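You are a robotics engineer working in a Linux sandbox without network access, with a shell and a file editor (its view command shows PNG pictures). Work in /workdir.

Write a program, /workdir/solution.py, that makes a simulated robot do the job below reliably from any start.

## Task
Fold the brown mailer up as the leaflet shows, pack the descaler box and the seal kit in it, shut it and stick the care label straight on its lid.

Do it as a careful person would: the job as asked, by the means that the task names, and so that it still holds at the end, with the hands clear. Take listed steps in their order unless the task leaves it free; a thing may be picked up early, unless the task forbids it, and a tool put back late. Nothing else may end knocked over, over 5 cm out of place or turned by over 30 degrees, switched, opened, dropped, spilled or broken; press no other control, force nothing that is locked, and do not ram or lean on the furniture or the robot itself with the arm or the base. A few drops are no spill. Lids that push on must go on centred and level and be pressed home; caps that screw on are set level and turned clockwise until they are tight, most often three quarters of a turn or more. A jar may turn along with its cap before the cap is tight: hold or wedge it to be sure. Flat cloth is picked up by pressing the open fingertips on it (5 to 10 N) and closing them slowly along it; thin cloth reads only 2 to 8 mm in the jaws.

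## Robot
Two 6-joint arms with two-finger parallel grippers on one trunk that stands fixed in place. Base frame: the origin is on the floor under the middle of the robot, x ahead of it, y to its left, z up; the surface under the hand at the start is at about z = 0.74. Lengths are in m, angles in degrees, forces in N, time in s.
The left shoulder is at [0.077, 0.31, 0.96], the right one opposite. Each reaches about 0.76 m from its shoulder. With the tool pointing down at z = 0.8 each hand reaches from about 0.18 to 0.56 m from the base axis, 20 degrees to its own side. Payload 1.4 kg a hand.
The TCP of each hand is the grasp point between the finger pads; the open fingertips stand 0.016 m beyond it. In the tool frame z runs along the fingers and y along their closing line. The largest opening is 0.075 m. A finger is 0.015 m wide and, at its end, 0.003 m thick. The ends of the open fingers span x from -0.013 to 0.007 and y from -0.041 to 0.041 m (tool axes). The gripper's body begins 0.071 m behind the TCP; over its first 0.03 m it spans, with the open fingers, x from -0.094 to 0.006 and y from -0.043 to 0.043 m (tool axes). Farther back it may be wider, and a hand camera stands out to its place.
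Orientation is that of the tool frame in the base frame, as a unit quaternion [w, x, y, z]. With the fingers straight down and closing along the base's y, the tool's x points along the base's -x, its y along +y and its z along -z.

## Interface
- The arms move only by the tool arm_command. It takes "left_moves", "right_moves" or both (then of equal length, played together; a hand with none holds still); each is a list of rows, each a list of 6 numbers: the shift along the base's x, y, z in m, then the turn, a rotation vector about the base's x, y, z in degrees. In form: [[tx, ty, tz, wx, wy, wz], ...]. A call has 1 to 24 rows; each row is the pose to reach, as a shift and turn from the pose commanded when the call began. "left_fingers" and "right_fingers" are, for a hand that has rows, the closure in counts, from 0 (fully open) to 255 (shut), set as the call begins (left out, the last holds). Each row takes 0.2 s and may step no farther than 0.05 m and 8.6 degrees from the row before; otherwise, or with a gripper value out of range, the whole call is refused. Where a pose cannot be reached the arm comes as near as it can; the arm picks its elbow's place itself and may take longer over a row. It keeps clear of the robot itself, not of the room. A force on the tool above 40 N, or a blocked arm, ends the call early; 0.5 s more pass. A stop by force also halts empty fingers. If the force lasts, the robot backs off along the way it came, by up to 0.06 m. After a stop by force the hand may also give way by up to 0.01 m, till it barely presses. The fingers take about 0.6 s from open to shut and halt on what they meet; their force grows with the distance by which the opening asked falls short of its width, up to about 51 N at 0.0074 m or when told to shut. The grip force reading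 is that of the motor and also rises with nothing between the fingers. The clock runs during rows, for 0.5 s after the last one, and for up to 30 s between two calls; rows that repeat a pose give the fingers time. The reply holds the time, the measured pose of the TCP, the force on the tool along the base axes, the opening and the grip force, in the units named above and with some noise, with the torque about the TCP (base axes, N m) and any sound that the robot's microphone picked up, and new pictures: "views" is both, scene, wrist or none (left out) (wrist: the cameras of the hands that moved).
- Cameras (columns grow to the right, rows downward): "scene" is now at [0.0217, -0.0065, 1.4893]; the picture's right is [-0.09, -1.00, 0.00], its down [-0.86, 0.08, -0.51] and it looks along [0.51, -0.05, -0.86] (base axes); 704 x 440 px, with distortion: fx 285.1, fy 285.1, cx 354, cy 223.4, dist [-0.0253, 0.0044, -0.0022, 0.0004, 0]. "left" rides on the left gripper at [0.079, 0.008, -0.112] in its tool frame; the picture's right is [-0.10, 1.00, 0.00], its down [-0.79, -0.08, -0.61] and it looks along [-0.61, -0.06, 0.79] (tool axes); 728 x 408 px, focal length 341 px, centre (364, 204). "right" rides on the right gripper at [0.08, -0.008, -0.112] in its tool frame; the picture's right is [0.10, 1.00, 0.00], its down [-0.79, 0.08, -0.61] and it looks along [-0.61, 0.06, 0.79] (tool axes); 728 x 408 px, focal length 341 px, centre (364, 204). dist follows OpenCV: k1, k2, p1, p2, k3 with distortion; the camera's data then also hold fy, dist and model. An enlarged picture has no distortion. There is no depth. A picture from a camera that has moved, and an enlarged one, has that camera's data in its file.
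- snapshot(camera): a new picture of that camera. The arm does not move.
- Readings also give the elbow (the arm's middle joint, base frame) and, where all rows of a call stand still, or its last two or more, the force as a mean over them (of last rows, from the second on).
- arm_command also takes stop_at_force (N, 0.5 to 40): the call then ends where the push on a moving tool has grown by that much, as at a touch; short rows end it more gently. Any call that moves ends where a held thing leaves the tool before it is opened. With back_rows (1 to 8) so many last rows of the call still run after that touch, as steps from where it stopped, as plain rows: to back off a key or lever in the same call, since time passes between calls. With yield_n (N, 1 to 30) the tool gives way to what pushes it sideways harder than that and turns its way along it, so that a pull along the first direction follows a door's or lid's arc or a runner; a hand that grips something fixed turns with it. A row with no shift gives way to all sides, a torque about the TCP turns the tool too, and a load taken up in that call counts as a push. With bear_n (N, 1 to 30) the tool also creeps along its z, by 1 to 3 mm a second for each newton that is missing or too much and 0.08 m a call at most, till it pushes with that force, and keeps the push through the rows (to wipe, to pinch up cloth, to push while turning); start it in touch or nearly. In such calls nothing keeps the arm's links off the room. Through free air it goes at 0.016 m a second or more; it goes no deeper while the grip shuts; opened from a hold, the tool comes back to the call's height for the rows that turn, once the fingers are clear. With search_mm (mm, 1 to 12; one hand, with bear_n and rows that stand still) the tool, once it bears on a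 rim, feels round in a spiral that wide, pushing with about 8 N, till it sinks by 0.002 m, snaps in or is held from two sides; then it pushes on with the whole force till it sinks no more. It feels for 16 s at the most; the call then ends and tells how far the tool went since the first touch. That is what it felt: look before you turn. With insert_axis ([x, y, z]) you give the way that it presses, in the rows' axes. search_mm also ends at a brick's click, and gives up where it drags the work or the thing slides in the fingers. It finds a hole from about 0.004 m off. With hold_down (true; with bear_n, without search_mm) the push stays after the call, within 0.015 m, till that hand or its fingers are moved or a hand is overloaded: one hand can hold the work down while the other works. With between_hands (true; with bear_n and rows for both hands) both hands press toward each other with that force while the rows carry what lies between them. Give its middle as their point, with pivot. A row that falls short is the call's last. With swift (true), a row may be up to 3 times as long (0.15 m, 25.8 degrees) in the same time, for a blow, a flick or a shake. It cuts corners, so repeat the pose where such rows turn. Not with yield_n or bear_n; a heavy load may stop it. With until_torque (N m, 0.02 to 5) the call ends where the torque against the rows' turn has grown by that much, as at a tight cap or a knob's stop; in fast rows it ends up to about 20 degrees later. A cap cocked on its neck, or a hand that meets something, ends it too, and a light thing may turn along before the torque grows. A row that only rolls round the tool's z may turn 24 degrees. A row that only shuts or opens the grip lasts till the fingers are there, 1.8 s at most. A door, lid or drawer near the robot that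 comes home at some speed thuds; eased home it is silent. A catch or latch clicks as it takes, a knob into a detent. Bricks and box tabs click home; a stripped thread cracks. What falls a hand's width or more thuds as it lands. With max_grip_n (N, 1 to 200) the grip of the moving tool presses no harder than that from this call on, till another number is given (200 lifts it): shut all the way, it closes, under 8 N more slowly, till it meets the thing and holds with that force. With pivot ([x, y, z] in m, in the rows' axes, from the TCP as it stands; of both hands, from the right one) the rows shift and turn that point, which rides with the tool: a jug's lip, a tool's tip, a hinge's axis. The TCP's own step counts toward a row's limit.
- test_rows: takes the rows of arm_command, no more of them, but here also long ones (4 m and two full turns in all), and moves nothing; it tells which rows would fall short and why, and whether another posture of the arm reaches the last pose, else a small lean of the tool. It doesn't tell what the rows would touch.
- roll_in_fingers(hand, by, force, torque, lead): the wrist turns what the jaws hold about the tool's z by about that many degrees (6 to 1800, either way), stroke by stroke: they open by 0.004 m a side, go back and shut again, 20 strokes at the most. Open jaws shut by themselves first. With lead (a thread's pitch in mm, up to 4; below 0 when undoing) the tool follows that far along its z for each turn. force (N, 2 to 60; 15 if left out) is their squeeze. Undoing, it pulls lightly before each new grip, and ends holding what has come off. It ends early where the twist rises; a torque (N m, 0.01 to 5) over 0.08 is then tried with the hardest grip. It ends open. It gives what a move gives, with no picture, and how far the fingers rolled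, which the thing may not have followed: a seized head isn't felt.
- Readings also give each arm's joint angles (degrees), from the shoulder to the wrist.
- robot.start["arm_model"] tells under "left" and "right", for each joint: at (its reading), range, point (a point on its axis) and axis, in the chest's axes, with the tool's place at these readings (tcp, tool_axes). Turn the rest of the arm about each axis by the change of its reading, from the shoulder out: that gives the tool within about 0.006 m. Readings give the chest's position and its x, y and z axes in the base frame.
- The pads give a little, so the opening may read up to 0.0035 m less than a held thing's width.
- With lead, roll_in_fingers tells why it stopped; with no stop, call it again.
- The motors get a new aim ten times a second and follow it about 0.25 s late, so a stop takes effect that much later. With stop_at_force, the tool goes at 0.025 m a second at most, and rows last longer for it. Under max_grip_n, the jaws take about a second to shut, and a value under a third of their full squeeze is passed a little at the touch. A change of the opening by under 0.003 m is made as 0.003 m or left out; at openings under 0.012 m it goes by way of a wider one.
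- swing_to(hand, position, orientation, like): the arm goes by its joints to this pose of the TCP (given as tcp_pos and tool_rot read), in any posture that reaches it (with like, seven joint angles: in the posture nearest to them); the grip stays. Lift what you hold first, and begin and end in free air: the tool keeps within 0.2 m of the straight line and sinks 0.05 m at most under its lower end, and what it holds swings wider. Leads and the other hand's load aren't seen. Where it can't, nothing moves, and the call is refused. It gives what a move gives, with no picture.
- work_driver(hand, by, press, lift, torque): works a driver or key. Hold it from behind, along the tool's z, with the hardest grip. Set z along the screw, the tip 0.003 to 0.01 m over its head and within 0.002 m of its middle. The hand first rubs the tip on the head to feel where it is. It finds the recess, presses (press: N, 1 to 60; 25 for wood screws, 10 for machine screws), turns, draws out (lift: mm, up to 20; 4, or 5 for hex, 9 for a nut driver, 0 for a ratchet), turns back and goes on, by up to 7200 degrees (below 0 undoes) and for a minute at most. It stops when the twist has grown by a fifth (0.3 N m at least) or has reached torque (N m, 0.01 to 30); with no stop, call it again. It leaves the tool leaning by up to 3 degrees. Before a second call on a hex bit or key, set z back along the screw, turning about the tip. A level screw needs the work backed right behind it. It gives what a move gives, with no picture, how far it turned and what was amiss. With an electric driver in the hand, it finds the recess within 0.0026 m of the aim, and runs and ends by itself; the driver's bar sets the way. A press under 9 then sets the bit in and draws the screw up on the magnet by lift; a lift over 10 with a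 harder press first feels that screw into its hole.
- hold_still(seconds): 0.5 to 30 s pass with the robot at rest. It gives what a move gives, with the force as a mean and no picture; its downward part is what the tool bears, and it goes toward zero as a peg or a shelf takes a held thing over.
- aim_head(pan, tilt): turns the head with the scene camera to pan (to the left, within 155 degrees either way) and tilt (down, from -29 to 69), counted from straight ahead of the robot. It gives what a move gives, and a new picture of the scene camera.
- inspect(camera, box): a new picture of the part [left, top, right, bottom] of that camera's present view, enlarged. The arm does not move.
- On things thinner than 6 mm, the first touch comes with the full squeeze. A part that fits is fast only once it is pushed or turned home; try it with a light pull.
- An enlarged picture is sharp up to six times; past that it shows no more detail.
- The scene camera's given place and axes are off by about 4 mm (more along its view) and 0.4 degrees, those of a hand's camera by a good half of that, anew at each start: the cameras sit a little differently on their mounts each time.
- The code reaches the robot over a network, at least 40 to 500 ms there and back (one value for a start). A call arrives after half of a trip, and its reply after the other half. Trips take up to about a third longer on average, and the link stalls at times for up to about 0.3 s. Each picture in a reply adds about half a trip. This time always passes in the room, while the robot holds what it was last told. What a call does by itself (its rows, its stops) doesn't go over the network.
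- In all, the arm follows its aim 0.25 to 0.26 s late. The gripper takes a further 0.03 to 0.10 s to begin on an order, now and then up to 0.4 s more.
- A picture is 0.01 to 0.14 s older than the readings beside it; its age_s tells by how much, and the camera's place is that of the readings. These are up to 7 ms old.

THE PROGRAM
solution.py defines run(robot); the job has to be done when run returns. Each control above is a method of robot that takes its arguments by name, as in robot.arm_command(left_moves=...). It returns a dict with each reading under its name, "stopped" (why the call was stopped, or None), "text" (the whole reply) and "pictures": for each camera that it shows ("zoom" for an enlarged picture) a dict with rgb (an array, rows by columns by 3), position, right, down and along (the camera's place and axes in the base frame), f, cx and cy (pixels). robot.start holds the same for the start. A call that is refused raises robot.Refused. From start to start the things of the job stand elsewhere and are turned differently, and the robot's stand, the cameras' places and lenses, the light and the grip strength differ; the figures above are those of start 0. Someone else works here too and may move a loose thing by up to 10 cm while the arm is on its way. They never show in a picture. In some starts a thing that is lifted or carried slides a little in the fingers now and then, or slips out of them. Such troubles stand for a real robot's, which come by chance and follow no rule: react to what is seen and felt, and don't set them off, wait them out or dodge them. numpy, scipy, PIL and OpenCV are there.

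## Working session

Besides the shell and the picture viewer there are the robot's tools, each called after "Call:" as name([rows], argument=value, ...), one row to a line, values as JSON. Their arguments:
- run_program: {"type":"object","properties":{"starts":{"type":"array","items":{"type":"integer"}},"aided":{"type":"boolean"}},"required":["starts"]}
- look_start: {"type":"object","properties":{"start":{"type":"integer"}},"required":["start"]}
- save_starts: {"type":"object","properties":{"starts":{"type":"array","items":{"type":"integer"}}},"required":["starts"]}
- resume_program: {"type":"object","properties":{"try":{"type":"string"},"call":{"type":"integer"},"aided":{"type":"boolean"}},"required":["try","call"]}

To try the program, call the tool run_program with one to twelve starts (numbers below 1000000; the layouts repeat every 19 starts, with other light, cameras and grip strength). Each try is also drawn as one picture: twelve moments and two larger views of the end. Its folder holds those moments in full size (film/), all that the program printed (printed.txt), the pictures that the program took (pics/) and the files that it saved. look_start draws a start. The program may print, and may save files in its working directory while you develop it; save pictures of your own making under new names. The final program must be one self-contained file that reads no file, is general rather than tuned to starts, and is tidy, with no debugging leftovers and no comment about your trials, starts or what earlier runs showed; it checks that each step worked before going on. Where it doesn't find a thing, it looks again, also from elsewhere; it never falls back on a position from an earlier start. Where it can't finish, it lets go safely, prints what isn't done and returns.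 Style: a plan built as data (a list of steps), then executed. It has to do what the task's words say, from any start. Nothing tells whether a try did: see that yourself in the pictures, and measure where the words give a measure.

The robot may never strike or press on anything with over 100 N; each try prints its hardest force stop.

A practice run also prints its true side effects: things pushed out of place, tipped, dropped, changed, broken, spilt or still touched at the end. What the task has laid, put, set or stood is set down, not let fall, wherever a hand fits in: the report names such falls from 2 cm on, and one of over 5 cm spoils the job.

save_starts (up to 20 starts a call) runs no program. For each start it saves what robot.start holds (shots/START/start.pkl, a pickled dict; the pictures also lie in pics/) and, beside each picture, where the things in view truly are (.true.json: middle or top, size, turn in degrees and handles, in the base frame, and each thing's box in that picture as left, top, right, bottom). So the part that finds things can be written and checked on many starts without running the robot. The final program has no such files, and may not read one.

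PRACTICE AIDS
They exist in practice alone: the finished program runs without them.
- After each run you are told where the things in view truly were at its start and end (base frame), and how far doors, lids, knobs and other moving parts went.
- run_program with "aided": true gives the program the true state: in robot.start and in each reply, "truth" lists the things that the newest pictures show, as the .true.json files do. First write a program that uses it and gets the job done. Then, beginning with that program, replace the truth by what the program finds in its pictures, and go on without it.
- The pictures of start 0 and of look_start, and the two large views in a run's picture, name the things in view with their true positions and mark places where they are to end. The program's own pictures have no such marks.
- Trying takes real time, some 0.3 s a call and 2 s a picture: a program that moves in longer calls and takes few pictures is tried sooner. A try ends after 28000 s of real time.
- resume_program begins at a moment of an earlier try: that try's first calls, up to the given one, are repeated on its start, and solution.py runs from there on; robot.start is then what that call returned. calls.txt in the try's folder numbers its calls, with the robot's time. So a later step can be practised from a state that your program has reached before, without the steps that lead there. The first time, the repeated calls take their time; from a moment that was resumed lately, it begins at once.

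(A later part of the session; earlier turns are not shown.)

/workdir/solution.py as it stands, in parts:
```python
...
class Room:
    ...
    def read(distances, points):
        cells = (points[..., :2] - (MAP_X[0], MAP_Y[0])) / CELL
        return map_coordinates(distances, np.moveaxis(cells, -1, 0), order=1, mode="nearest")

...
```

```bash
cd /workdir; cat src/e_moves.py
```

```text
# ---------------------------------------------------------------- hand movements, in the mailer's frame

LID_HINGE, LID_DEPTH, WING_HINGE = vec(0, 46, 58.5), 90.2, vec(72.8, 46, 58.5)


def resting(yaw=0):
    """Beside the mailer, clear of it however it is folded."""
    return Way((190, -20, 115), aim(yaw, 22))


def against(point, normal, tool, force):
    """The closed fingers lying against a face of the card and pushing along its normal."""
    return Way(point - normal * ((BLADE @ tool.T @ normal).max() + HALF_CARD), tool, force * normal)


def look_up(table, value):
    """Interpolates the rows of a table by its first column."""
    keys, *columns = vec(*table).T
    return [np.interp(value, keys, column) for column in columns]


# Fingers that sink in by more than a hold's "give" have slipped off their place.
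Hold = namedtuple("Hold", "at lean tilt force give", defaults=(np.inf,))
ON_FLOOR = Hold((45, 15, 3), 0, 30, 24)
BEFORE_LID = Hold((35, -12, 3), -25, 40, 24)
ON_OUTER_WALL = Hold((126, 0, 3), 0, 30, 24)
IN_TRAY = Hold((20, -17, 3), -22, 20, 15)
ON_WALL_TOP = Hold((78.7, -12, 60.5), -20, 30, 10, 2.5)


def hold_down(side, hold):
    (u, v, z), tool = hold.at, aim(0, hold.tilt, hold.lean)
    descent = [Way((u, v, height), tool) for height in (95, z + 8, z + 5, z + 2, z, z)]
    return [move(side, [Way((140, -20, 110), tool), *descent, Way(hold.at, tool, -hold.force * Z)], 0)]


def let_go(side, hold):
    return [move(side, [hold.at[2] + 1, 95, Way((140, -20, 110), aim(0, hold.tilt, hold.lean)), resting()])]


class Flap(namedtuple("Flap", "hinge outward length yaw lean")):
    """A flap that lies on the table and is raised by its free edge."""

    def way(self, out, up, tilt=3, push_out=0, push_up=0, jaws=0):
        along_u, along_v, _ = self.outward
        tool = aim(self.yaw, tilt * along_u + self.lean * abs(along_v), tilt * along_v - self.lean * abs(along_u))
        return Way(self.hinge + out * self.outward + up * Z, tool, push_out * self.outward + push_up * Z,
                   (0, np.sign(tool[:, 1] @ self.outward) * jaws / 2))

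    def pad(self, beyond, up, push_in=0, push_up=0):
        """The outer pad of the open hand, this far beyond the free edge."""
        return self.way(self.length + beyond, up, 3, -push_in, push_up, OPEN)

    def pad_on_arc(self, angle, push=4.5, beyond=0):
        return self.pad(self.length * (cos(angle) - 1) + beyond, self.length * sin(angle),
                        push * cos(angle), -push * sin(angle) / 2)

    def pry(self, side):
        """Bends the flap up with a pad on its edge, in three ever deeper bites, so that it stays off the table.

        The fingertip creeps up to the edge, for it rides up off the table when it slides fast.
        """
        pad, arc = self.pad, self.pad_on_arc
        landing = [pad(7, 2.5), pad(7, 0, 0, -3)]
        bite = move(side, [pad(7, 0, 0, -1.5), pad(0, 0, 4.5, -1.5)], step=.45)
        rise = [arc(angle) for angle in (0, 2, 4, 6, 8, 11, 14, 18, 22, 26, 30, 35, 40, 45)]
        return [move(side, [pad(12, 80), pad(10, 15)], OPEN),
                move(side, [pad(8, 8)] + landing, step=5),
                bite,
                move(side, [arc(0), arc(2.5), arc(2.5), pad(1, 2.5)] + landing, step=2),
                bite,
                move(side, rise[:10], step=8),
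                move(side, [arc(20, 2), arc(14, 1), arc(8, 0, 1), arc(5, 0, 5)] + landing, step=3),
                bite,
                move(side, rise, step=8, wait=2),
                move(side, [arc(36, 1.5), arc(28, 1), arc(20, 0), arc(12, 0, 2), arc(8, 0, 10)], step=3),
                move(side, [80])]

    def slip_under(self, side, z=4, depth=2, push=1):
        """Brings the closed fingers under the free edge."""
        return [move(side, [self.way(self.length + 10, 80, 14)], 0),
                move(side, [self.way(self.length + 10, z + 8, 14)]),
                move(side, [self.way(self.length + 8, z, 16), self.way(self.length - depth, z, 22, -push)], step=4)]

    def behind(self, angle, tilt=22, push_in=0, push=.7, depth=9):
        """The closed fingers behind the flap when it stands at this angle."""
        slope = max(angle, 100 - tilt)
        height = HALF_CARD + self.length * sin(angle) - depth * sin(slope) - 2 * cos(slope) * (angle > 90)
        return self.way(self.length * cos(angle) - depth * cos(slope) + 2.5 * sin(slope), max(1, height), tilt,
                        -push * sin(angle) - push_in * cos(angle), push * cos(angle) - push_in * sin(angle))


SIDE_FLAP = Flap(vec(141, -15, 0), X, 58.6, 0, 0)
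FRONT_FLAP = Flap(vec(50, -46, 0), -Y, 57.8, 90, 0)
WING_FLAP = Flap(vec(72.8, 158, 0), X, 49.7, 0, 15)


def pry_side(side):
    return SIDE_FLAP.pry(side) + [move(side, [resting()])]


def pry_wing(side):
    return WING_FLAP.pry(side) + [move(side, [resting()])]


def pry_front(side):
    return [move(side, [resting(90)])] + FRONT_FLAP.pry(side) + [move(side, [resting(90), resting()])]


def lift_overhanging_front(side):
    """Where the front wall stands out over the table's edge, the fingers get under it at once."""
    rise, fall = ([FRONT_FLAP.behind(angle, push_in=push) for angle in angles]
                  for angles, push in ((range(10, 51, 8), 3.5), (range(42, 17, -8), .5)))
    return ([move(side, [resting(90), Way((120, -110, 100), aim(90, 0, -22))])] + FRONT_FLAP.slip_under(side, -7, 2, 3)
            + [move(side, rise + fall, step=6), move(side, [FRONT_FLAP.way(75, 12, 22), 90, resting(90), resting()])])


def behind_lid(angle, radius, tilt=50, push=0, u=58, lean=0):
    """The closed fingers behind the lid, which stands in line with the back wall at this angle."""
    normal = vec(0, -sin(angle), cos(angle))
    on_lid = vec(u, 46 + radius * cos(angle), HALF_CARD + radius * sin(angle))
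    return Way(on_lid - normal * (6 * sin(angle) + 2 * abs(cos(angle)) + HALF_CARD), aim(0, tilt, lean), push * normal)


def bearing_lid(angle, push=0):
    return behind_lid(angle, 105, push=push, u=62, lean=np.interp(angle, (15, 55), (-10, 0)))


def raising_lid(angle, push=.4):
    way = behind_lid(angle, np.interp(angle, (20, 70, 90, 120), (110, 105, 85, 50)),
                     np.interp(angle, (10, 40, 130, 150), (54, 50, 50, 45)), push,
                     np.interp(angle, (10, 45, 80), (75, 70, 58)), np.interp(angle, (20, 60), (-18, 0)))
    return way._replace(force=way.force + np.interp(angle, (30, 70), (-1.5, 0)) * X)


BESIDE_LID = [Way((125, 147, 55), aim(0, 50, -10)), Way((165, 120, 105), aim(0, 40))]


def raise_lid(side):
    """Gets under the lid by way of its wing, raises it with the back wall and lets it down again."""
    wedge = [Way((u, 156, z), aim(0, tilt, -18), -push * X) for u, z, tilt, push in ((98, 5, 46, 0), (88, 4, 52, 1), (77, 4, 54, 1.5))]
    return WING_FLAP.slip_under(side) + [
        move(side, [WING_FLAP.behind(angle, angle + 6, 1, .4) for angle in (20, 26, 32)], step=8),
        move(side, wedge, step=5),
        move(side, [raising_lid(angle) for angle in (5, 10, 15, 20, 30, 40)], step=8),
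        move(side, [raising_lid(angle) for angle in (50, 60, 70, 80, 85)], step=12),
        move(side, [bearing_lid(angle) for angle in range(75, 14, -10)], step=12),
        move(side, BESIDE_LID + [resting()])]


def crease_back_wall(side):
    """Folds the back wall far over, so that it springs back to upright."""
    return [move(side, BESIDE_LID[::-1] + [bearing_lid(15)], 0),
            move(side, [bearing_lid(angle, .2) for angle in range(25, 76, 10)]
                 + [raising_lid(angle) for angle in range(80, 131, 10)], step=12),
            move(side, [raising_lid(140, 1), raising_lid(150, 2), raising_lid(158, 3), raising_lid(165, 4)], step=10, wait=40),
            move(side, [behind_lid(angle, 48) for angle in range(150, 74, -10)], step=8),
            move(side, [Way((150, 75, 70), aim(0, 45)), Way((190, 60, 100), aim(0, 35)), resting()])]


def straighten_wing(side):
    """Bends the pried wing back, out of the way of the side wall."""
    def pinch(angle, out=41, up=115):
        lid = turn(X, np.interp(angle, (-45, 10), (4, 0))) @ turn(Z, -angle)
        return Way(vec(72.8, 46, HALF_CARD) + lid @ (out, 0, up), lid @ aim(90, 17))

    return [move(side, [Way((170, -10, 170), aim(45, 22)), pinch(27, 55, 160)], 44),
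            move(side, [pinch(27)]),
            move(side, [pinch(27)], 0, wait=3),
            move(side, [pinch(angle) for angle in np.linspace(27, -38, 9)], wait=15),
            move(side, [pinch(angle) for angle in np.linspace(-38, -8, 4)]),
            move(side, [pinch(-8)], 44, wait=2),
            move(side, [pinch(-8, 55, 165), Way((180, -10, 160), aim(60, 22)), resting()])]


def crease_front_wall(side):
    behind = FRONT_FLAP.behind
    return [move(side, [resting(90), Way((120, -110, 100), aim(90, 0, -22))])] + FRONT_FLAP.slip_under(side) + [
        move(side, [behind(angle, push_in=2) for angle in range(16, 65, 8)], step=8),
        move(side, [behind(angle) for angle in range(72, 137, 8)], step=8),
        move(side, [behind(144, push=1.5), behind(152, push=2.5), behind(160, push=3.5), behind(165, push=4)], step=8, wait=40),
        move(side, [behind(angle, push=0) for angle in range(150, 69, -10)] + [90], step=8),
        move(side, [resting(90), resting()])]


def behind_ear(end, angle, postures, radius=32, push=.45):
    """The fingers behind an ear of the back (end 1) or front (-1) wall; postures: angle, height, yaw, tilt, lean."""
    height, *posture = look_up(postures, angle)
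    on_ear = vec(78.4 + radius * cos(angle), end * (46 - radius * sin(angle)), height)
    return against(on_ear, vec(-sin(angle), -end * cos(angle), 0), aim(*posture), push)


def fold_back_ear(side):
    """Sweeps the ear in low down, where it does not jam, then higher up and far over."""
    low = (0, 7, 0, 40, 5), (34, 8, 0, 40, -5), (68, 9, 0, 45, -25), (100, 9, 0, 48, -28)
    high = ((34, 22, 0, 42, -12), (60, 22, 0, 46, -24), (90, 19, 10, 48, -30), (100, 18, 45, 45, -30),
            (112, 17, 80, 35, -28), (130, 15, 90, 5, -26), (165, 11, 90, 0, -28))
    back = (90, 6, 90, 5, -12), (120, 7, 90, 0, -20), (150, 10, 90, 0, -26)
    return [move(side, [Way(at, aim(0, 40, 5)) for at in ((160, 75, 90), (128, 74, 28))], 0),
            move(side, [Way((112, 72, 8), aim(0, 40, 5))]),
            move(side, [behind_ear(1, angle, low) for angle in np.linspace(-12, 104, 13)], wait=8),
            move(side, [behind_ear(1, angle, low, push=0) for angle in range(90, 29, -15)]),
            move(side, [behind_ear(1, angle, high) for angle in range(30, 151, 10)]),
            move(side, [behind_ear(1, angle, high, push=.9) for angle in (158, 167)], wait=20),
            move(side, [behind_ear(1, angle, back, push=0) for angle in range(150, 104, -15)] + [Way((95, -4, 8), aim(90, 5, -10))]),
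            move(side, [Way((110, -10, 40), aim(90, 5, -10)), Way((130, -15, 90), aim(90, 10, -5)), resting(90), resting()])]


def fold_front_ear(side):
    sweep = ((-10, 7, -55, 7, -10), (10, 8, -55, 7, -14), (30, 9, -48, 7, -20), (50, 10, -45, 9, -25),
             (90, 10, -45, 21, -26), (130, 8, -45, 35, -14), (150, 6, -42, 40, -6), (170, 6, -35, 35, 4))
    back = [(angle, 5, *posture) for angle, _, *posture in sweep]
    first, last = aim(-55, 7, -10), aim(-45, 21, -26)
    return [move(side, [Way((160, -70, 100), aim(-30, 10, -5)), Way((125, -80, 90), first)], 0),
            move(side, [Way((113, -76, 8), first)]),
            move(side, [behind_ear(-1, angle, sweep, 36) for angle in range(-20, 151, 10)]),
            move(side, [behind_ear(-1, angle, sweep, 36, 1) for angle in (160, 170)], wait=15),
            move(side, [behind_ear(-1, angle, back, 36, 0) for angle in range(160, 89, -14)] + [Way((100, -15, 8), last)]),
            move(side, [Way((125, -15, 90), last), resting()])]


def right_back_wall(side):
    """Nudges the back wall upright again."""
    return [move(side, [Way((190, 90, 110), aim(0, 40)), behind_lid(48, 100, u=150)], 0),
            move(side, [behind_lid(48, 100, u=62)]),
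            move(side, [behind_lid(angle, 100, push=.1, u=62) for angle in (55, 65, 75, 84, 89)], step=10),
            move(side, [behind_lid(65, 100, u=62), Way((165, 95, 110), aim(0, 45)), Way((190, 70, 110), aim(0, 35)), resting()])]


def behind_inner_wall(outer, inner, radius, tilt, lean=0, jaws=0, push=.2, v=-4):
    """The outer finger behind the inner wall, given the slopes of the outer and the inner wall."""
    middle, normal = (outer + inner) / 2, vec(-sin(inner), 0, cos(inner))
    top = vec(80.6 + 58.1 * cos(outer) + 2.5 * cos(middle), v, HALF_CARD + 58.1 * sin(outer) + 2.5 * sin(middle))
    return Way(top + radius * vec(cos(inner), 0, sin(inner)) - normal * (2.5 if inner < 150 else 1),
               aim(0, tilt, lean), push * normal, (0, jaws / 2))


def roll_side_wall(side):
    """Raises the side flap against the ears and turns its inner wall over them."""
    def under_edge(outer, inner, tilt):
        slope, way = max(inner, 100 - tilt), behind_inner_wall(outer, inner, 58, tilt, -20, v=-15)
        return way._replace(at=way.at - 10 * vec(cos(slope), 0, sin(slope)), force=way.force - .5 * X)

    rise = (32, 47, 44, -20), (42, 47, 42, -20), (52, 47, 38, -20), (62, 47, 30, -22), (72, 47, 22, -27), (82, 45, 14, -30), (88, 45, 8, -32)
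    return SIDE_FLAP._replace(lean=20).slip_under(side) + [
        move(side, [under_edge(*each) for each in ((2, 16, 26), (6, 25, 32), (11, 33, 38), (17, 42, 44), (24, 49, 46))], step=8),
        move(side, [behind_inner_wall(outer, outer + 22, *rest) for outer, *rest in rise], step=10),
        move(side, [behind_inner_wall(88, 110, 45, 5, -32, 48)], 48),
        move(side, [behind_inner_wall(90, inner, 44, 0, -32, 48, .45) for inner in range(130, 211, 20)], step=10)] + squeeze_side_wall(side)


def around_side_wall(z, push=0, jaws=0):
    return Way((83 if jaws else 78.1, -4, z), aim(0, 0, -32), -push * Z, (0, -jaws / 2))


def squeeze_side_wall(side):
    return [move(side, [around_side_wall(27, jaws=32)], 32),
            move(side, [around_side_wall(20, jaws=24), around_side_wall(15, jaws=24)], 24),
            move(side, [around_side_wall(18)], 0, wait=3, grip=200)]


def drag_side_wall(side, grip):
    """Drags the squeezed double wall down, so that its tab clicks into the floor."""
    push = 1.6 * grip
    return [move(side, [around_side_wall(18)], 0, wait=4, grip=grip),
            move(side, [around_side_wall(17, push / 2), around_side_wall(15, push), around_side_wall(12, push)], step=2, wait=2),
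            move(side, [around_side_wall(14)])]


def leave_side_wall(side):
    return [move(side, [around_side_wall(14)], 26, wait=1, grip=200),
            move(side, [100, Way((170, -25, 110), aim(0, 15, -20)), resting()])]


def start_wing(side):
    """Turns the wing past the side wall's end with the lid leant back, since it may catch there."""
    def pinch(angle, lid=0, back=0):
        wing = turn(X, lid) @ turn(Z, -angle)
        tool = wing @ aim(90, 32)
        return Way(WING_HINGE + wing @ (38, 0, 55) - back * tool @ Z, tool)

    return [move(side, [Way((180, -10, 160), aim(60, 25)), pinch(-4, back=55)], 36),
            move(side, [pinch(-4)]),
            move(side, [pinch(-4)], 0, wait=3),
            move(side, [pinch(angle, np.interp(angle, (0, 25, 60), (-13, -14, -4))) for angle in np.linspace(4, 115, 9)], step=10, wait=4),
            move(side, [pinch(85, -2), pinch(55)], step=10),
            move(side, [pinch(55)], 24, wait=2),
            move(side, [pinch(55, back=50), Way((170, -10, 130), aim(60, 30)), resting(45)])]


def fold_wing(side):
    postures = ((20, 35, 28, 0, 52, 8), (50, 31, 28, 0, 50, 2), (90, 31, 30, 0, 47, -10),
                (120, 33, 34, -3, 45, -16), (150, 35, 38, -7, 42, -22), (175, 36, 40, -11, 40, -25))

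    def behind(angle, push=.4):
        radius, height, lid, tilt, lean = look_up(postures, angle)
        wing = turn(X, lid * (push > 0)) @ turn(Z, -angle)
        return against(WING_HINGE + wing @ (radius, 0, height), wing @ -Y, aim(90, tilt, lean), push)

    return [move(side, [Way((160, 40, 105), aim(90, 48, 5))], 0),
            move(side, [behind(angle) for angle in range(16, 173, 13)], wait=12),
            move(side, [behind(angle, 0) for angle in (150, 130, 110, 95)] + [Way((100, 0, 100), aim(90, 45, -10))]),
            move(side, [Way((170, -15, 120), aim(90, 30)), resting()])]


def on_tuck_flap(lid, tuck, radius, u):
    """A point of the tuck flap and the flap's turn from upright, given the angles of its and the lid's creases."""
    flap = turn(X, lid + tuck)
    return LID_HINGE + u * X + turn(X, lid) @ Z * LID_DEPTH + flap @ Z * radius, flap


def crease_tuck_flap(side):
    def pinch(lid, tuck, radius=33):
        point, flap = on_tuck_flap(lid, tuck, radius, 20)
        return Way(point, flap @ aim(90, 25))

    return [move(side, [Way((170, -10, 200), aim(60, 22)), Way((90, 40, 235), aim(90, 25)), pinch(0, 0, 75)], 44),
            move(side, [pinch(0, 0)]),
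            move(side, [pinch(0, 0)], 0, wait=3),
            move(side, [pinch(-15 * share, 90 * share) for share in np.linspace(0, 1, 9)], wait=8),
            move(side, [pinch(-5, 45)]),
            move(side, [pinch(-5, 45)], 30, wait=2),
            move(side, [pinch(-5, 45, 75), Way((170, -20, 200), aim(90, 22)), resting(90), resting()])]


CAP_JAWS = 42


def shut_lid(side):
    """The half open hand caps the tuck flap: the front finger steers it in, the rear one drives the lid down."""
    def cap(lid, tuck):
        point, flap = on_tuck_flap(lid, tuck, 35, 25)
        point, normal, leans = point + flap @ Y, turn(X, lid) @ Y, np.linspace(-35, 5, 81)
        rear_tips = point + CAP_JAWS * turn(X, -leans) @ Y
        lean = leans[np.abs((rear_tips - LID_HINGE) @ normal - 1).argmin()] if lid > 25 else 3
        return Way(point, turn(X, -lean) @ aim(90, 25),
                   -.6 * flap @ Y - .5 * normal * (lid > 25), (6, CAP_JAWS / 2))

    caps = [cap(*each) for each in ((0, 20), (2, 40), (5, 60), (8, 80), (10, 95), (14, 106), (22, 110), (32, 111),
                                    (42, 112), (50, 112), (56, 112), (60, 112), (64, 112))]
    return [move(side, [resting(90), Way((170, -20, 200), aim(90, 22)), caps[0]._replace(at=caps[0].at + (0, -10, 40), force=0 * Z)], CAP_JAWS),
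            move(side, caps[:6]),
            move(side, caps[6:9]),
            move(side, caps[9:], step=6),
            move(side, [on_lid(66, -20, 1.5), on_lid(70, -10, 1.5), on_lid(75, -2, 1.5)], step=6)]


def on_lid(lid, lean, push):
    """The rear finger of the half open hand on the lid."""
    return Way(LID_HINGE + turn(X, lid) @ (25, 1, 53), turn(X, -lean) @ aim(90, 25), -push * turn(X, lid) @ Y, (6, -CAP_JAWS / 2))


def press_lid(side, push):
    return [move(side, [on_lid(82, 2, 2), on_lid(88, 2, 2), on_lid(90, 2, 2), on_lid(90, 3, push)], step=6, wait=3)]


def leave_lid(side):
    return [move(side, [on_lid(90, 3, 0), on_lid(70, 3, 0), 110], step=5), move(side, [resting(90), resting()])]


def over_goods(z, lean=-33):
    return Way((0, -3, z), aim(0, 0, lean))


def take_goods(side, bottom, lean):
    """In a frame on the goods whose v runs along them."""
    return [move(side, [over_goods(45, lean)], 66),
            move(side, [over_goods(bottom + 9, lean)], step=8),
            move(side, [over_goods(bottom + 9, lean)], 0, wait=5, grip=15),
            move(side, [over_goods(30, lean), over_goods(100, lean)])]


def set_goods_down(side, bottom, lean):
    return [move(side, [over_goods(100, lean), over_goods(30, lean)]),
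            move(side, [over_goods(bottom + 9, lean)], step=8),
            move(side, [over_goods(bottom + 9, lean)], 56, wait=2),
            move(side, [over_goods(100, lean)], grip=200)]


def over_tray(u, v, z, push=0):
    return Way((u, v, z), aim(0, 0, -33), -push * Z)


def bring_goods(side, u):
    return [move(side, [over_tray(170, -30, 100), over_tray(u, -25, 100)])]


def put_goods(side, u):
    """Sets the goods down against the back wall, which leaves the tuck flap room before them."""
    return [move(side, [over_tray(u, 3, 80)]),
            move(side, [over_tray(u, 3, 19), over_tray(u, 8, 18), over_tray(u, 7, 11, 1)], step=8),
            move(side, [over_tray(u, 7, 11)], 52, wait=2),
            move(side, [over_tray(u, 5, 30), over_tray(u, -15, 100), over_tray(170, -30, 110), resting()], grip=200)]


def nudge_goods(side):
    """Reaches across the tray and draws the goods there away from the side wall."""
    def at(u, v, z):
        return Way((u, v, z), aim(0, 18, -33))

    return [move(side, [at(170, -30, 110), at(-66, -20, 100), at(-70, -2, 70)], 0),
            move(side, [at(-71, -2, 13), at(-59, -2, 13), at(-66, -2, 14)], step=8),
            move(side, [at(-68, -2, 70), at(-66, -20, 100), at(170, -30, 110), resting()])]


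def carrying(start, goal, lean=-18):
    """Both hands take the tray between them and slide it to another place; in its frame at the start."""
    shift, turning = start.into(goal.origin), wrap(goal.yaw - start.yaw)

    def at(side, share, u, z, push=0):
        turned = turn(Z, side * turning * share)
        return Way(share * shift * (side, 1, 0) + turned @ (u, -10, z), turn(Z, side * turning * share / 2) @ aim(0, 26, lean),
                   -push * turned @ X)

    stages = ([(0, 115, 90), (0, 95, 28)], [(0, 83, 28), (0, 83, 28, 4)], [(share, 83, 28, 4) for share in np.linspace(0, 1, 9)],
              [(1, 86, 28), (1, 100, 30), (1, 120, 95)])
    return [Move({side: [at(side, *each) for each in stage] for side in HAND}, 0, step)
            for stage, step in zip(stages, (25, 5, 15, 15))]


LABEL_ON_LID = vec(20, 0, 60)


class LabelGrip(namedtuple("LabelGrip", "swing slope")):
    """The right hand comes at the label's front edge sloping down, and swung to the left."""

    def way(self, at, v, z, jaws=0):
        """Places the tip of the lower finger."""
        return Way(at + vec(0, v, z), turn(X, -self.slope) @ turn(Z, self.swing) @ aim(-90, 0, -90), touch=(0, -jaws / 2))

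    def approach(self, at):
        return [move(RIGHT, [self.way(at, -15, 65), self.way(at, -35, 25)], 26)]

    def peel(self, at):
        """The lower finger bends the label up from straight below, for shutting on a level label would wedge it.

        The jaws shut by stages, so that this finger never rises past the label's level and tips its glue onto the feeder.
        """
        rise = sin(self.slope) / cos(self.slope)
        grip = vec(-10, (3 - abs(self.swing) / 35) * rise - 1.4)
        low = grip - 3.25 * vec(sin(self.slope), cos(self.slope))
        below = vec(low[0], -3.5 - (LABEL.width / 2 + low[0]) * rise)
        moves = [move(RIGHT, [self.way(at, *below - (24, -5), 26)], grip=200),
                 move(RIGHT, [self.way(at, *below, 26), self.way(at, *low, 26)], step=4)]
        for jaws in (19.5, 13, 6.5):
            moves += [move(RIGHT, [self.way(at, *grip, jaws)], jaws), move(RIGHT, [self.way(at, *low, jaws)])]
        return moves + [move(RIGHT, [self.way(at, *grip)] * 3 + [self.way(at, -11, 11), self.way(at, -13, 21), self.way(at, -15, 65)], 0, step=5)]

    def lay(self, at):
        """The left hand pins the label to the lid while the gluey right finger is drawn out from under it."""
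        def pin(u, z, push=0):
            return Way((u - at[0], at[1] + 9, at[2] + z), aim(90, 35, 10), -push * Z)

        way = self._replace(slope=max(self.slope, 35)).way
        return [Move({RIGHT: [way(at, -15, 70)], LEFT: [pin(120, 70)]}, 0),
                move(RIGHT, [way(at, -4, 18)], step=10),
                move(RIGHT, [way(at, -10, 2)], step=3, wait=2),
                move(LEFT, [pin(22, 30), pin(22, 8)]),
                move(LEFT, [pin(22, 1), pin(22, 1, 10)], step=4),
                move(RIGHT, [way(at, -7, 8)], 12, wait=2),
                move(RIGHT, [way(at, -33, 8)], step=3),
                move(RIGHT, [way(at, -36, 40), way(at, -15, 70)], step=8),
                move(LEFT, [pin(22, 2), pin(22, 30), pin(150, 70)])]


def press_label(side, at):
    """Dabs the label all over, from its middle outward."""
    spots = sorted(grid([-32, -11, 11, 32], [-17, 0, 17], [0]), key=lambda spot: abs(spot[0]))
    dabs = [Way((at + spot) * (side, 1, 1) + z * Z, aim(0, 15, -15), -push * Z)
            for spot in spots for z, push in ((6, 0), (.5, 4), (.5, 4), (6, 0))]
    return [move(side, [Way((100, 0, 120), aim(0, 15, -15)), dabs[0]._replace(at=dabs[0].at + 25 * Z)], 0),
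            move(side, dabs, step=12), move(side, [110, resting()])]


SHOVE = 38


def shove_board(tilt, height):
    """Both fingers of the open left hand push the board along -u, in a frame on its edge."""
    stages = [(-10, 90)], [(-10, 10)], [(-8, height), (SHOVE, height), (SHOVE - 6, 6)], [(SHOVE - 10, 110)]
    return [move(LEFT, [Way((u, 0, z), aim(90, tilt), touch=(6, 0)) for u, z in stage], OPEN, step=step)
            for stage, step in zip(stages, (25, 25, 4, 25))]


def pin_down(side, at, lean, force):
    return [move(side, [Way(at + z * Z, aim(0, 10, lean), -push * Z) for z, push in stage], 0)
            for stage in ([(90, 0)], [(9, 0), (2.5, 0), (2.5, force)], [(3, 0), (110, 0)])]
```

```bash
cd /workdir; cat src/[a-y]_*.py > solution.py; python3 -c "exec(open('solution.py').read())" && python3 -m pyflakes solution.py 2>&1 | head; wc solution.py; awk 'length>140' solution.py | wc -l
```

```text
python3.13: No module named pyflakes
  2186  13150 109673 solution.py
8
```

Call:
run_program(starts=[612,613,614,615,616,617,618,619,620,621,638,657], aided=false)

```text
start 612: the program ran to its end; ended at 1263 s after 482 calls; force stops 0; side effects: none; picture: runs/132_start612/film.png
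truly, at the start (base frame, m): brown mailer middle [0.384, -0.026, 0.741], turned -110.0 degrees; descaler box middle [0.403, 0.204, 0.759], turned -22.0 degrees; brown mailer inside top [0.387, -0.027, 0.742], turned -110.0 degrees; seal kit middle [0.431, 0.283, 0.758], turned -17.0 degrees; care label middle [0.494, -0.383, 0.815], turned -126.0 degrees; brown mailer right wall top middle [0.336, -0.159, 0.741], turned to 0.0 degrees (shut 90.0, open 0.0); brown mailer right outer wall middle [0.346, -0.129, 0.741], turned to -0.0 degrees (shut 90.0, open 0.0); brown mailer right front ear middle [0.282, -0.094, 0.741], turned to -0.0 degrees (shut 90.0, open 0.0); brown mailer right inner wall middle [0.326, -0.188, 0.741], turned to 0.0 degrees (shut 90.0, open 0.0); brown mailer left front ear middle [0.348, 0.091, 0.741], turned to 0.0 degrees (shut 90.0, open 0.0); brown mailer right back ear middle [0.419, -0.143, 0.741], turned to -0.0 degrees (shut 90.0, open 0.0); brown mailer front wall middle [0.313, -0.001, 0.741], turned to 0.1 degrees (shut 90.0, open 0.0); brown mailer left outer wall middle [0.421, 0.078, 0.741], turned to 0.0 degrees (shut 90.0, open 0.0); brown mailer left wall top middle [0.431, 0.107, 0.741], turned to -0.1 degrees (shut 90.0, open 0.0); brown mailer left inner wall middle [0.441, 0.136, 0.741], turned to -0.0 degrees (shut 90.0, open 0.0); brown mailer back wall middle [0.454, -0.051, 0.741], turned to -0.1 degrees (shut 90.0, open 0.0)
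truly, at the end (base frame, m): brown mailer middle [0.411, -0.04, 0.741], turned -70.0 degrees; seal kit middle [0.404, -0.015, 0.751], turned 21.0 degrees; care label middle [0.429, -0.062, 0.799], turned -70.0 degrees; label feeder middle [0.542, -0.419, 0.777], turned -126.0 degrees; care set board middle [0.427, 0.268, 0.744], turned -20.0 degrees; trim ring middle [0.581, 0.44, 0.758], turned -90.0 degrees; trim ring middle [0.581, 0.37, 0.758], turned -90.0 degrees; panel dial middle [0.629, 0.44, 0.756], turned -90.0 degrees; panel dial rack middle [0.621, 0.405, 0.749], turned -90.0 degrees; brown mailer right front ear middle [0.413, -0.123, 0.768], turned to 89.9 degrees (shut 90.0, open 0.0); panel dial middle [0.629, 0.37, 0.756], turned -90.0 degrees; brown mailer right wall top middle [0.438, -0.114, 0.799], turned to 88.5 degrees (shut 90.0, open 0.0); brown mailer right outer wall middle [0.439, -0.116, 0.77], turned to 89.6 degrees (shut 90.0, open 0.0); brown mailer right inner wall middle [0.437, -0.111, 0.771], turned to 90.7 degrees (shut 90.0, open 0.0); brown mailer right lid wing middle [0.436, -0.105, 0.776], turned to 98.4 degrees (shut 90.0, open 0.0); display bezel middle [0.669, 0.405, 0.753], turned -90.0 degrees
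truly, parts that move: brown mailer right wall top turns from 90 (shut) to 0 (open) degrees: 0 at the start, 0 to 102.6 on the way, 88.5 at the end; brown mailer right outer wall turns from 90 (shut) to 0 (open) degrees: -0 at the start, -0.2 to 90.5 on the way, 89.6 at the end; brown mailer right front ear turns from 90 (shut) to 0 (open) degrees: -0 at the start, -27.9 to 172 on the way, 89.9 at the end; brown mailer right inner wall turns from 90 (shut) to 0 (open) degrees: 0 at the start, 0 to 109.6 on the way, 90.7 at the end; brown mailer left front ear turns from 90 (shut) to 0 (open) degrees: 0 at the start, -27.9 to 166.7 on the way, 89.8 at the end; brown mailer right back ear turns from 90 (shut) to 0 (open) degrees: -0 at the start, -31.5 to 167.4 on the way, 90 at the end; brown mailer front wall turns from 90 (shut) to 0 (open) degrees: 0.1 at the start, -0 to 153.5 on the way, 89.3 at the end; brown mailer left outer wall turns from 90 (shut) to 0 (open) degrees: 0 at the start, -0.2 to 90.5 on the way, 89.6 at the end
The mailer is folded, packed, shut and labelled.

start 613: the program ran to its end; ended at 1259 s after 486 calls; force stops 0; side effects: none; picture: runs/132_start613/film.png
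truly, at the start (base frame, m): brown mailer middle [0.375, 0.059, 0.741], turned -96.0 degrees; descaler box middle [0.374, 0.29, 0.759], turned -8.0 degrees; brown mailer inside top [0.379, 0.058, 0.742], turned -96.0 degrees; seal kit middle [0.382, 0.373, 0.758], turned -3.0 degrees; care label middle [0.474, -0.271, 0.815], turned -115.0 degrees; brown mailer left front ear middle [0.314, 0.165, 0.741], turned to -0.0 degrees (shut 90.0, open 0.0); brown mailer left wall top middle [0.391, 0.199, 0.741], turned to -0.1 degrees (shut 90.0, open 0.0); brown mailer left inner wall middle [0.395, 0.23, 0.741], turned to -0.1 degrees (shut 90.0, open 0.0); brown mailer left outer wall middle [0.388, 0.168, 0.741], turned to 0.1 degrees (shut 90.0, open 0.0); brown mailer right front ear middle [0.292, -0.03, 0.741], turned to -0.0 degrees (shut 90.0, open 0.0); care set board middle [0.378, 0.331, 0.745], turned -6.0 degrees; brown mailer left back ear middle [0.459, 0.148, 0.741], turned to 0.0 degrees (shut 90.0, open 0.0); brown mailer front wall middle [0.301, 0.067, 0.741], turned to 0.0 degrees (shut 90.0, open 0.0); brown mailer right outer wall middle [0.363, -0.05, 0.741], turned to -0.0 degrees (shut 90.0, open 0.0); brown mailer right wall top middle [0.36, -0.082, 0.741], turned to 0.0 degrees (shut 90.0, open 0.0); brown mailer right inner wall middle [0.356, -0.112, 0.741], turned to 0.0 degrees (shut 90.0, open 0.0)
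truly, at the end (base frame, m): brown mailer middle [0.406, 0.014, 0.741], turned -70.0 degrees; seal kit middle [0.402, 0.039, 0.751], turned 20.0 degrees; care label middle [0.417, -0.005, 0.798], turned -71.0 degrees; care set board middle [0.38, 0.358, 0.744], turned -6.0 degrees; trim ring middle [0.531, 0.47, 0.758], turned -90.0 degrees; trim ring middle [0.531, 0.54, 0.758], turned -90.0 degrees; label feeder middle [0.528, -0.296, 0.777], turned -115.0 degrees; panel dial middle [0.579, 0.47, 0.756], turned -90.0 degrees; panel dial rack middle [0.571, 0.505, 0.749], turned -90.0 degrees; panel dial middle [0.579, 0.54, 0.756], turned -90.0 degrees; display bezel middle [0.619, 0.505, 0.753], turned -90.0 degrees; brown mailer left wall top middle [0.379, 0.088, 0.799], turned to 89.1 degrees (shut 90.0, open 0.0); brown mailer left outer wall middle [0.379, 0.09, 0.77], turned to 89.6 degrees (shut 90.0, open 0.0); brown mailer left inner wall middle [0.38, 0.085, 0.771], turned to 90.1 degrees (shut 90.0, open 0.0); brown mailer left front ear middle [0.355, 0.079, 0.768], turned to 89.9 degrees (shut 90.0, open 0.0); brown mailer left lid wing middle [0.383, 0.079, 0.776], turned to 98.1 degrees (shut 90.0, open 0.0)
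truly, parts that move: brown mailer left front ear turns from 90 (shut) to 0 (open) degrees: -0 at the start, -27.1 to 171.1 on the way, 89.9 at the end; brown mailer left wall top turns from 90 (shut) to 0 (open) degrees: -0.1 at the start, -0.1 to 94.6 on the way, 89.1 at the end; brown mailer left inner wall turns from 90 (shut) to 0 (open) degrees: -0.1 at the start, -0.1 to 110.6 on the way, 90.1 at the end; brown mailer left outer wall turns from 90 (shut) to 0 (open) degrees: 0.1 at the start, -0.6 to 90.5 on the way, 89.6 at the end; brown mailer right front ear turns from 90 (shut) to 0 (open) degrees: -0 at the start, -27.1 to 169.8 on the way, 89.9 at the end; brown mailer left back ear turns from 90 (shut) to 0 (open) degrees: 0 at the start, -25.7 to 165.9 on the way, 90 at the end; brown mailer front wall turns from 90 (shut) to 0 (open) degrees: 0 at the start, 0 to 152.4 on the way, 89.3 at the end; brown mailer right outer wall turns from 90 (shut) to 0 (open) degrees: -0 at the start, -0.2 to 90.5 on the way, 89.6 at the end
The mailer is folded, packed, shut and labelled.

start 614: the program ran to its end; ended at 1125 s after 481 calls; force stops 0; side effects: none; picture: runs/132_start614/film.png
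truly, at the start (base frame, m): brown mailer middle [0.416, 0.016, 0.741], turned -106.0 degrees; descaler box middle [0.398, 0.265, 0.758], turned -105.0 degrees; brown mailer inside top [0.42, 0.015, 0.742], turned -106.0 degrees; seal kit middle [0.48, 0.248, 0.758], turned -100.0 degrees; care label middle [0.523, -0.354, 0.815], turned -107.0 degrees; brown mailer right front ear middle [0.319, -0.059, 0.741], turned to 0.0 degrees (shut 90.0, open 0.0); brown mailer left front ear middle [0.372, 0.13, 0.741], turned to -0.0 degrees (shut 90.0, open 0.0); brown mailer right wall top middle [0.377, -0.12, 0.741], turned to -0.0 degrees (shut 90.0, open 0.0); brown mailer right outer wall middle [0.386, -0.09, 0.741], turned to 0.0 degrees (shut 90.0, open 0.0); brown mailer right inner wall middle [0.369, -0.15, 0.741], turned to -0.0 degrees (shut 90.0, open 0.0); brown mailer left wall top middle [0.454, 0.152, 0.741], turned to -0.1 degrees (shut 90.0, open 0.0); brown mailer left outer wall middle [0.446, 0.122, 0.741], turned to 0.1 degrees (shut 90.0, open 0.0); care set board middle [0.439, 0.256, 0.745], turned -102.0 degrees; brown mailer left inner wall middle [0.462, 0.181, 0.741], turned to -0.1 degrees (shut 90.0, open 0.0); brown mailer front wall middle [0.344, 0.036, 0.741], turned to 0.0 degrees (shut 90.0, open 0.0); brown mailer right back ear middle [0.459, -0.099, 0.741], turned to 0.0 degrees (shut 90.0, open 0.0)
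truly, at the end (base frame, m): brown mailer middle [0.403, -0.033, 0.741], turned -75.0 degrees; seal kit middle [0.4, -0.006, 0.751], turned -164.0 degrees; care label middle [0.413, -0.054, 0.799], turned -76.0 degrees; care set board middle [0.445, 0.282, 0.744], turned -103.0 degrees; trim ring middle [0.581, 0.49, 0.758], turned -90.0 degrees; label feeder middle [0.58, -0.371, 0.777], turned -107.0 degrees; trim ring middle [0.581, 0.42, 0.758], turned -90.0 degrees; panel dial rack middle [0.621, 0.455, 0.749], turned -90.0 degrees; panel dial middle [0.629, 0.49, 0.756], turned -90.0 degrees; panel dial middle [0.629, 0.42, 0.756], turned -90.0 degrees; brown mailer right front ear middle [0.397, -0.115, 0.768], turned to 89.9 degrees (shut 90.0, open 0.0); brown mailer right wall top middle [0.423, -0.109, 0.799], turned to 91.2 degrees (shut 90.0, open 0.0); brown mailer right outer wall middle [0.424, -0.111, 0.77], turned to 89.6 degrees (shut 90.0, open 0.0); brown mailer right inner wall middle [0.422, -0.106, 0.771], turned to 88.1 degrees (shut 90.0, open 0.0); brown mailer right lid wing middle [0.421, -0.1, 0.776], turned to 97.8 degrees (shut 90.0, open 0.0); display bezel middle [0.669, 0.455, 0.753], turned -90.0 degrees
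truly, parts that move: brown mailer right front ear turns from 90 (shut) to 0 (open) degrees: 0 at the start, -27.8 to 171.1 on the way, 89.9 at the end; brown mailer left front ear turns from 90 (shut) to 0 (open) degrees: -0 at the start, -27.9 to 171 on the way, 89.9 at the end; brown mailer right wall top turns from 90 (shut) to 0 (open) degrees: -0 at the start, -0 to 102.6 on the way, 91.2 at the end; brown mailer right outer wall turns from 90 (shut) to 0 (open) degrees: 0 at the start, -0.2 to 90.5 on the way, 89.6 at the end; brown mailer right inner wall turns from 90 (shut) to 0 (open) degrees: -0 at the start, -0 to 110 on the way, 88.1 at the end; brown mailer left wall top turns from 90 (shut) to 0 (open) degrees: -0.1 at the start, -0.1 to 98.7 on the way, 94.8 at the end; brown mailer left outer wall turns from 90 (shut) to 0 (open) degrees: 0.1 at the start, -0.3 to 90.4 on the way, 89.6 at the end; brown mailer left inner wall turns from 90 (shut) to 0 (open) degrees: -0.1 at the start, -0.1 to 110.5 on the way, 84.4 at the end
The mailer is folded, packed, shut and labelled.

start 615: the program ran to its end; ended at 1174 s after 487 calls; force stops 0; side effects: none; picture: runs/132_start615/film.png
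truly, at the start (base frame, m): brown mailer middle [0.383, -0.033, 0.741], turned -57.0 degrees; descaler box middle [0.499, 0.327, 0.757], turned 82.0 degrees; brown mailer inside top [0.387, -0.031, 0.742], turned -57.0 degrees; seal kit middle [0.415, 0.335, 0.757], turned 88.0 degrees; care label middle [0.389, -0.364, 0.815], turned -62.0 degrees; brown mailer front wall middle [0.321, -0.074, 0.741], turned to 0.0 degrees (shut 90.0, open 0.0); brown mailer right front ear middle [0.376, -0.155, 0.741], turned to -0.0 degrees (shut 90.0, open 0.0); brown mailer left inner wall middle [0.289, 0.11, 0.741], turned to -0.0 degrees (shut 90.0, open 0.0); brown mailer left back ear middle [0.39, 0.089, 0.741], turned to 0.0 degrees (shut 90.0, open 0.0); brown mailer left wall top middle [0.306, 0.085, 0.741], turned to -0.0 degrees (shut 90.0, open 0.0); brown mailer left front ear middle [0.268, 0.009, 0.741], turned to -0.0 degrees (shut 90.0, open 0.0); brown mailer left lid wing middle [0.456, 0.127, 0.741], turned to 0.0 degrees (shut 90.0, open 0.0); brown mailer left outer wall middle [0.323, 0.059, 0.741], turned to -0.0 degrees (shut 90.0, open 0.0); brown mailer right outer wall middle [0.444, -0.125, 0.741], turned to -0.0 degrees (shut 90.0, open 0.0); brown mailer right wall top middle [0.461, -0.151, 0.741], turned to -0.0 degrees (shut 90.0, open 0.0); brown mailer back wall middle [0.446, 0.008, 0.741], turned to -0.0 degrees (shut 90.0, open 0.0)
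truly, at the end (base frame, m): brown mailer middle [0.414, 0.035, 0.741], turned -66.0 degrees; seal kit middle [0.405, 0.056, 0.751], turned 24.0 degrees; care label middle [0.427, 0.018, 0.799], turned -67.0 degrees; label feeder middle [0.442, -0.336, 0.777], turned -62.0 degrees; care set board middle [0.457, 0.331, 0.744], turned 85.0 degrees; trim ring middle [0.581, 0.47, 0.758], turned -90.0 degrees; trim ring middle [0.581, 0.54, 0.758], turned -90.0 degrees; panel dial rack middle [0.621, 0.505, 0.749], turned -90.0 degrees; brown mailer left wall top middle [0.383, 0.107, 0.799], turned to 94.8 degrees (shut 90.0, open 0.0); panel dial middle [0.629, 0.47, 0.756], turned -90.0 degrees; panel dial middle [0.629, 0.54, 0.756], turned -90.0 degrees; brown mailer left outer wall middle [0.382, 0.11, 0.77], turned to 89.6 degrees (shut 90.0, open 0.0); brown mailer left inner wall middle [0.384, 0.105, 0.77], turned to 84.5 degrees (shut 90.0, open 0.0); brown mailer left front ear middle [0.359, 0.097, 0.768], turned to 89.9 degrees (shut 90.0, open 0.0); brown mailer left lid wing middle [0.387, 0.099, 0.776], turned to 97.6 degrees (shut 90.0, open 0.0); display bezel middle [0.669, 0.505, 0.753], turned -90.0 degrees
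truly, parts that move: brown mailer front wall turns from 90 (shut) to 0 (open) degrees: 0 at the start, 0 to 151.7 on the way, 89.3 at the end; brown mailer right front ear turns from 90 (shut) to 0 (open) degrees: -0 at the start, -24.9 to 171.9 on the way, 89.9 at the end; brown mailer left inner wall turns from 90 (shut) to 0 (open) degrees: -0 at the start, -0 to 107.9 on the way, 84.5 at the end; brown mailer left back ear turns from 90 (shut) to 0 (open) degrees: 0 at the start, -12.4 to 167.1 on the way, 90 at the end; brown mailer left wall top turns from 90 (shut) to 0 (open) degrees: -0 at the start, -0 to 98.7 on the way, 94.8 at the end; brown mailer left front ear turns from 90 (shut) to 0 (open) degrees: -0 at the start, -24.9 to 171.3 on the way, 89.9 at the end; brown mailer left lid wing turns from 90 (shut) to 0 (open) degrees: 0 at the start, -4.6 to 172 on the way, 97.6 at the end; brown mailer left outer wall turns from 90 (shut) to 0 (open) degrees: -0 at the start, -0.4 to 90.7 on the way, 89.6 at the end
The mailer is folded, packed, shut and labelled.

start 616: the program ran to its end; ended at 1326 s after 470 calls; force stops 0; side effects: none; picture: runs/132_start616/film.png
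truly, at the start (base frame, m): brown mailer middle [0.401, -0.092, 0.741], turned -111.0 degrees; descaler box middle [0.488, 0.298, 0.757], turned -79.0 degrees; brown mailer inside top [0.405, -0.094, 0.742], turned -111.0 degrees; seal kit middle [0.57, 0.318, 0.757], turned -74.0 degrees; care label middle [0.465, -0.409, 0.815], turned -83.0 degrees; brown mailer right outer wall middle [0.361, -0.195, 0.741], turned to -0.0 degrees (shut 90.0, open 0.0); brown mailer right wall top middle [0.35, -0.224, 0.741], turned to -0.0 degrees (shut 90.0, open 0.0); brown mailer right back ear middle [0.434, -0.21, 0.741], turned to 0.0 degrees (shut 90.0, open 0.0); brown mailer right inner wall middle [0.339, -0.253, 0.741], turned to -0.0 degrees (shut 90.0, open 0.0); brown mailer right front ear middle [0.297, -0.158, 0.741], turned to -0.0 degrees (shut 90.0, open 0.0); brown mailer back wall middle [0.471, -0.119, 0.741], turned to -0.0 degrees (shut 90.0, open 0.0); brown mailer right lid wing middle [0.506, -0.234, 0.741], turned to 0.0 degrees (shut 90.0, open 0.0); brown mailer front wall middle [0.331, -0.065, 0.741], turned to 0.0 degrees (shut 90.0, open 0.0); brown mailer lid middle [0.54, -0.146, 0.741], turned to -0.0 degrees (shut 90.0, open 0.0); label feeder middle [0.525, -0.402, 0.777], turned -83.0 degrees; brown mailer left back ear middle [0.505, -0.027, 0.741], turned to 0.0 degrees (shut 90.0, open 0.0)
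truly, at the end (base frame, m): brown mailer middle [0.43, -0.029, 0.741], turned -78.0 degrees; seal kit middle [0.426, -0.003, 0.751], turned 13.0 degrees; care label middle [0.441, -0.051, 0.798], turned -78.0 degrees; label feeder middle [0.525, -0.402, 0.777], turned -83.0 degrees; trim ring middle [0.581, 0.49, 0.758], turned -90.0 degrees; trim ring middle [0.581, 0.42, 0.758], turned -90.0 degrees; care set board middle [0.529, 0.308, 0.744], turned -76.0 degrees; panel dial rack middle [0.621, 0.455, 0.749], turned -90.0 degrees; panel dial middle [0.629, 0.49, 0.756], turned -90.0 degrees; panel dial middle [0.629, 0.42, 0.756], turned -90.0 degrees; brown mailer right front ear middle [0.421, -0.112, 0.768], turned to 90.0 degrees (shut 90.0, open 0.0); brown mailer right wall top middle [0.447, -0.106, 0.799], turned to 94.6 degrees (shut 90.0, open 0.0); brown mailer right outer wall middle [0.448, -0.109, 0.77], turned to 89.6 degrees (shut 90.0, open 0.0); brown mailer right inner wall middle [0.447, -0.104, 0.77], turned to 84.6 degrees (shut 90.0, open 0.0); display bezel middle [0.669, 0.455, 0.753], turned -90.0 degrees; brown mailer right lid wing middle [0.446, -0.097, 0.776], turned to 98.9 degrees (shut 90.0, open 0.0)
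truly, parts that move: brown mailer right outer wall turns from 90 (shut) to 0 (open) degrees: -0 at the start, -0.1 to 90.6 on the way, 89.6 at the end; brown mailer right wall top turns from 90 (shut) to 0 (open) degrees: -0 at the start, -0 to 102.8 on the way, 94.6 at the end; brown mailer right back ear turns from 90 (shut) to 0 (open) degrees: 0 at the start, -17.3 to 168.9 on the way, 90 at the end; brown mailer right inner wall turns from 90 (shut) to 0 (open) degrees: -0 at the start, -0 to 106 on the way, 84.6 at the end; brown mailer right front ear turns from 90 (shut) to 0 (open) degrees: -0 at the start, -26.8 to 169.8 on the way, 90 at the end; brown mailer back wall turns from 90 (shut) to 0 (open) degrees: -0 at the start, -0 to 148.7 on the way, 91.1 at the end; brown mailer right lid wing turns from 90 (shut) to 0 (open) degrees: 0 at the start, -37.7 to 172 on the way, 98.9 at the end; brown mailer front wall turns from 90 (shut) to 0 (open) degrees: 0 at the start, 0 to 152.3 on the way, 89.3 at the end
The mailer is folded, packed, shut and labelled.

start 617: the program ran to its end; ended at 1424 s after 563 calls; force stops 0; side effects: none; picture: runs/132_start617/film.png
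truly, at the start (base frame, m): brown mailer middle [0.472, -0.019, 0.741], turned 130.0 degrees; descaler box middle [0.483, 0.251, 0.757], turned 53.0 degrees; brown mailer inside top [0.469, -0.022, 0.742], turned 130.0 degrees; seal kit middle [0.414, 0.298, 0.757], turned 58.0 degrees; care label middle [0.521, -0.323, 0.815], turned -98.0 degrees; brown mailer lid middle [0.358, -0.115, 0.741], turned to -0.0 degrees (shut 90.0, open 0.0); brown mailer tuck flap middle [0.304, -0.161, 0.741], turned to -0.0 degrees (shut 90.0, open 0.0); brown mailer left lid wing middle [0.419, -0.187, 0.741], turned to 0.0 degrees (shut 90.0, open 0.0); brown mailer back wall middle [0.415, -0.068, 0.741], turned to -0.0 degrees (shut 90.0, open 0.0); brown mailer left back ear middle [0.48, -0.141, 0.741], turned to 0.0 degrees (shut 90.0, open 0.0); brown mailer right lid wing middle [0.298, -0.044, 0.741], turned to 0.0 degrees (shut 90.0, open 0.0); brown mailer right back ear middle [0.353, 0.009, 0.741], turned to 0.0 degrees (shut 90.0, open 0.0); brown mailer left outer wall middle [0.543, -0.103, 0.741], turned to -0.0 degrees (shut 90.0, open 0.0); brown mailer left wall top middle [0.563, -0.127, 0.741], turned to -0.0 degrees (shut 90.0, open 0.0); brown mailer left inner wall middle [0.583, -0.151, 0.741], turned to -0.0 degrees (shut 90.0, open 0.0); brown mailer right outer wall middle [0.401, 0.065, 0.741], turned to -0.0 degrees (shut 90.0, open 0.0)
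truly, at the end (base frame, m): brown mailer middle [0.401, -0.021, 0.741], turned -85.0 degrees; seal kit middle [0.401, 0.007, 0.751], turned 4.0 degrees; care label middle [0.407, -0.04, 0.799], turned -86.0 degrees; care set board middle [0.449, 0.274, 0.744], turned 56.0 degrees; trim ring middle [0.581, 0.49, 0.758], turned -90.0 degrees; trim ring middle [0.581, 0.42, 0.758], turned -90.0 degrees; label feeder middle [0.58, -0.331, 0.777], turned -98.0 degrees; panel dial rack middle [0.621, 0.455, 0.749], turned -90.0 degrees; panel dial middle [0.629, 0.49, 0.756], turned -90.0 degrees; panel dial middle [0.629, 0.42, 0.756], turned -90.0 degrees; brown mailer right wall top middle [0.409, -0.099, 0.799], turned to 89.0 degrees (shut 90.0, open 0.0); brown mailer right front ear middle [0.382, -0.102, 0.768], turned to 89.8 degrees (shut 90.0, open 0.0); brown mailer right outer wall middle [0.409, -0.102, 0.77], turned to 89.6 degrees (shut 90.0, open 0.0); brown mailer right inner wall middle [0.408, -0.097, 0.771], turned to 90.3 degrees (shut 90.0, open 0.0); brown mailer right lid wing middle [0.408, -0.09, 0.776], turned to 98.2 degrees (shut 90.0, open 0.0); display bezel middle [0.669, 0.455, 0.753], turned -90.0 degrees
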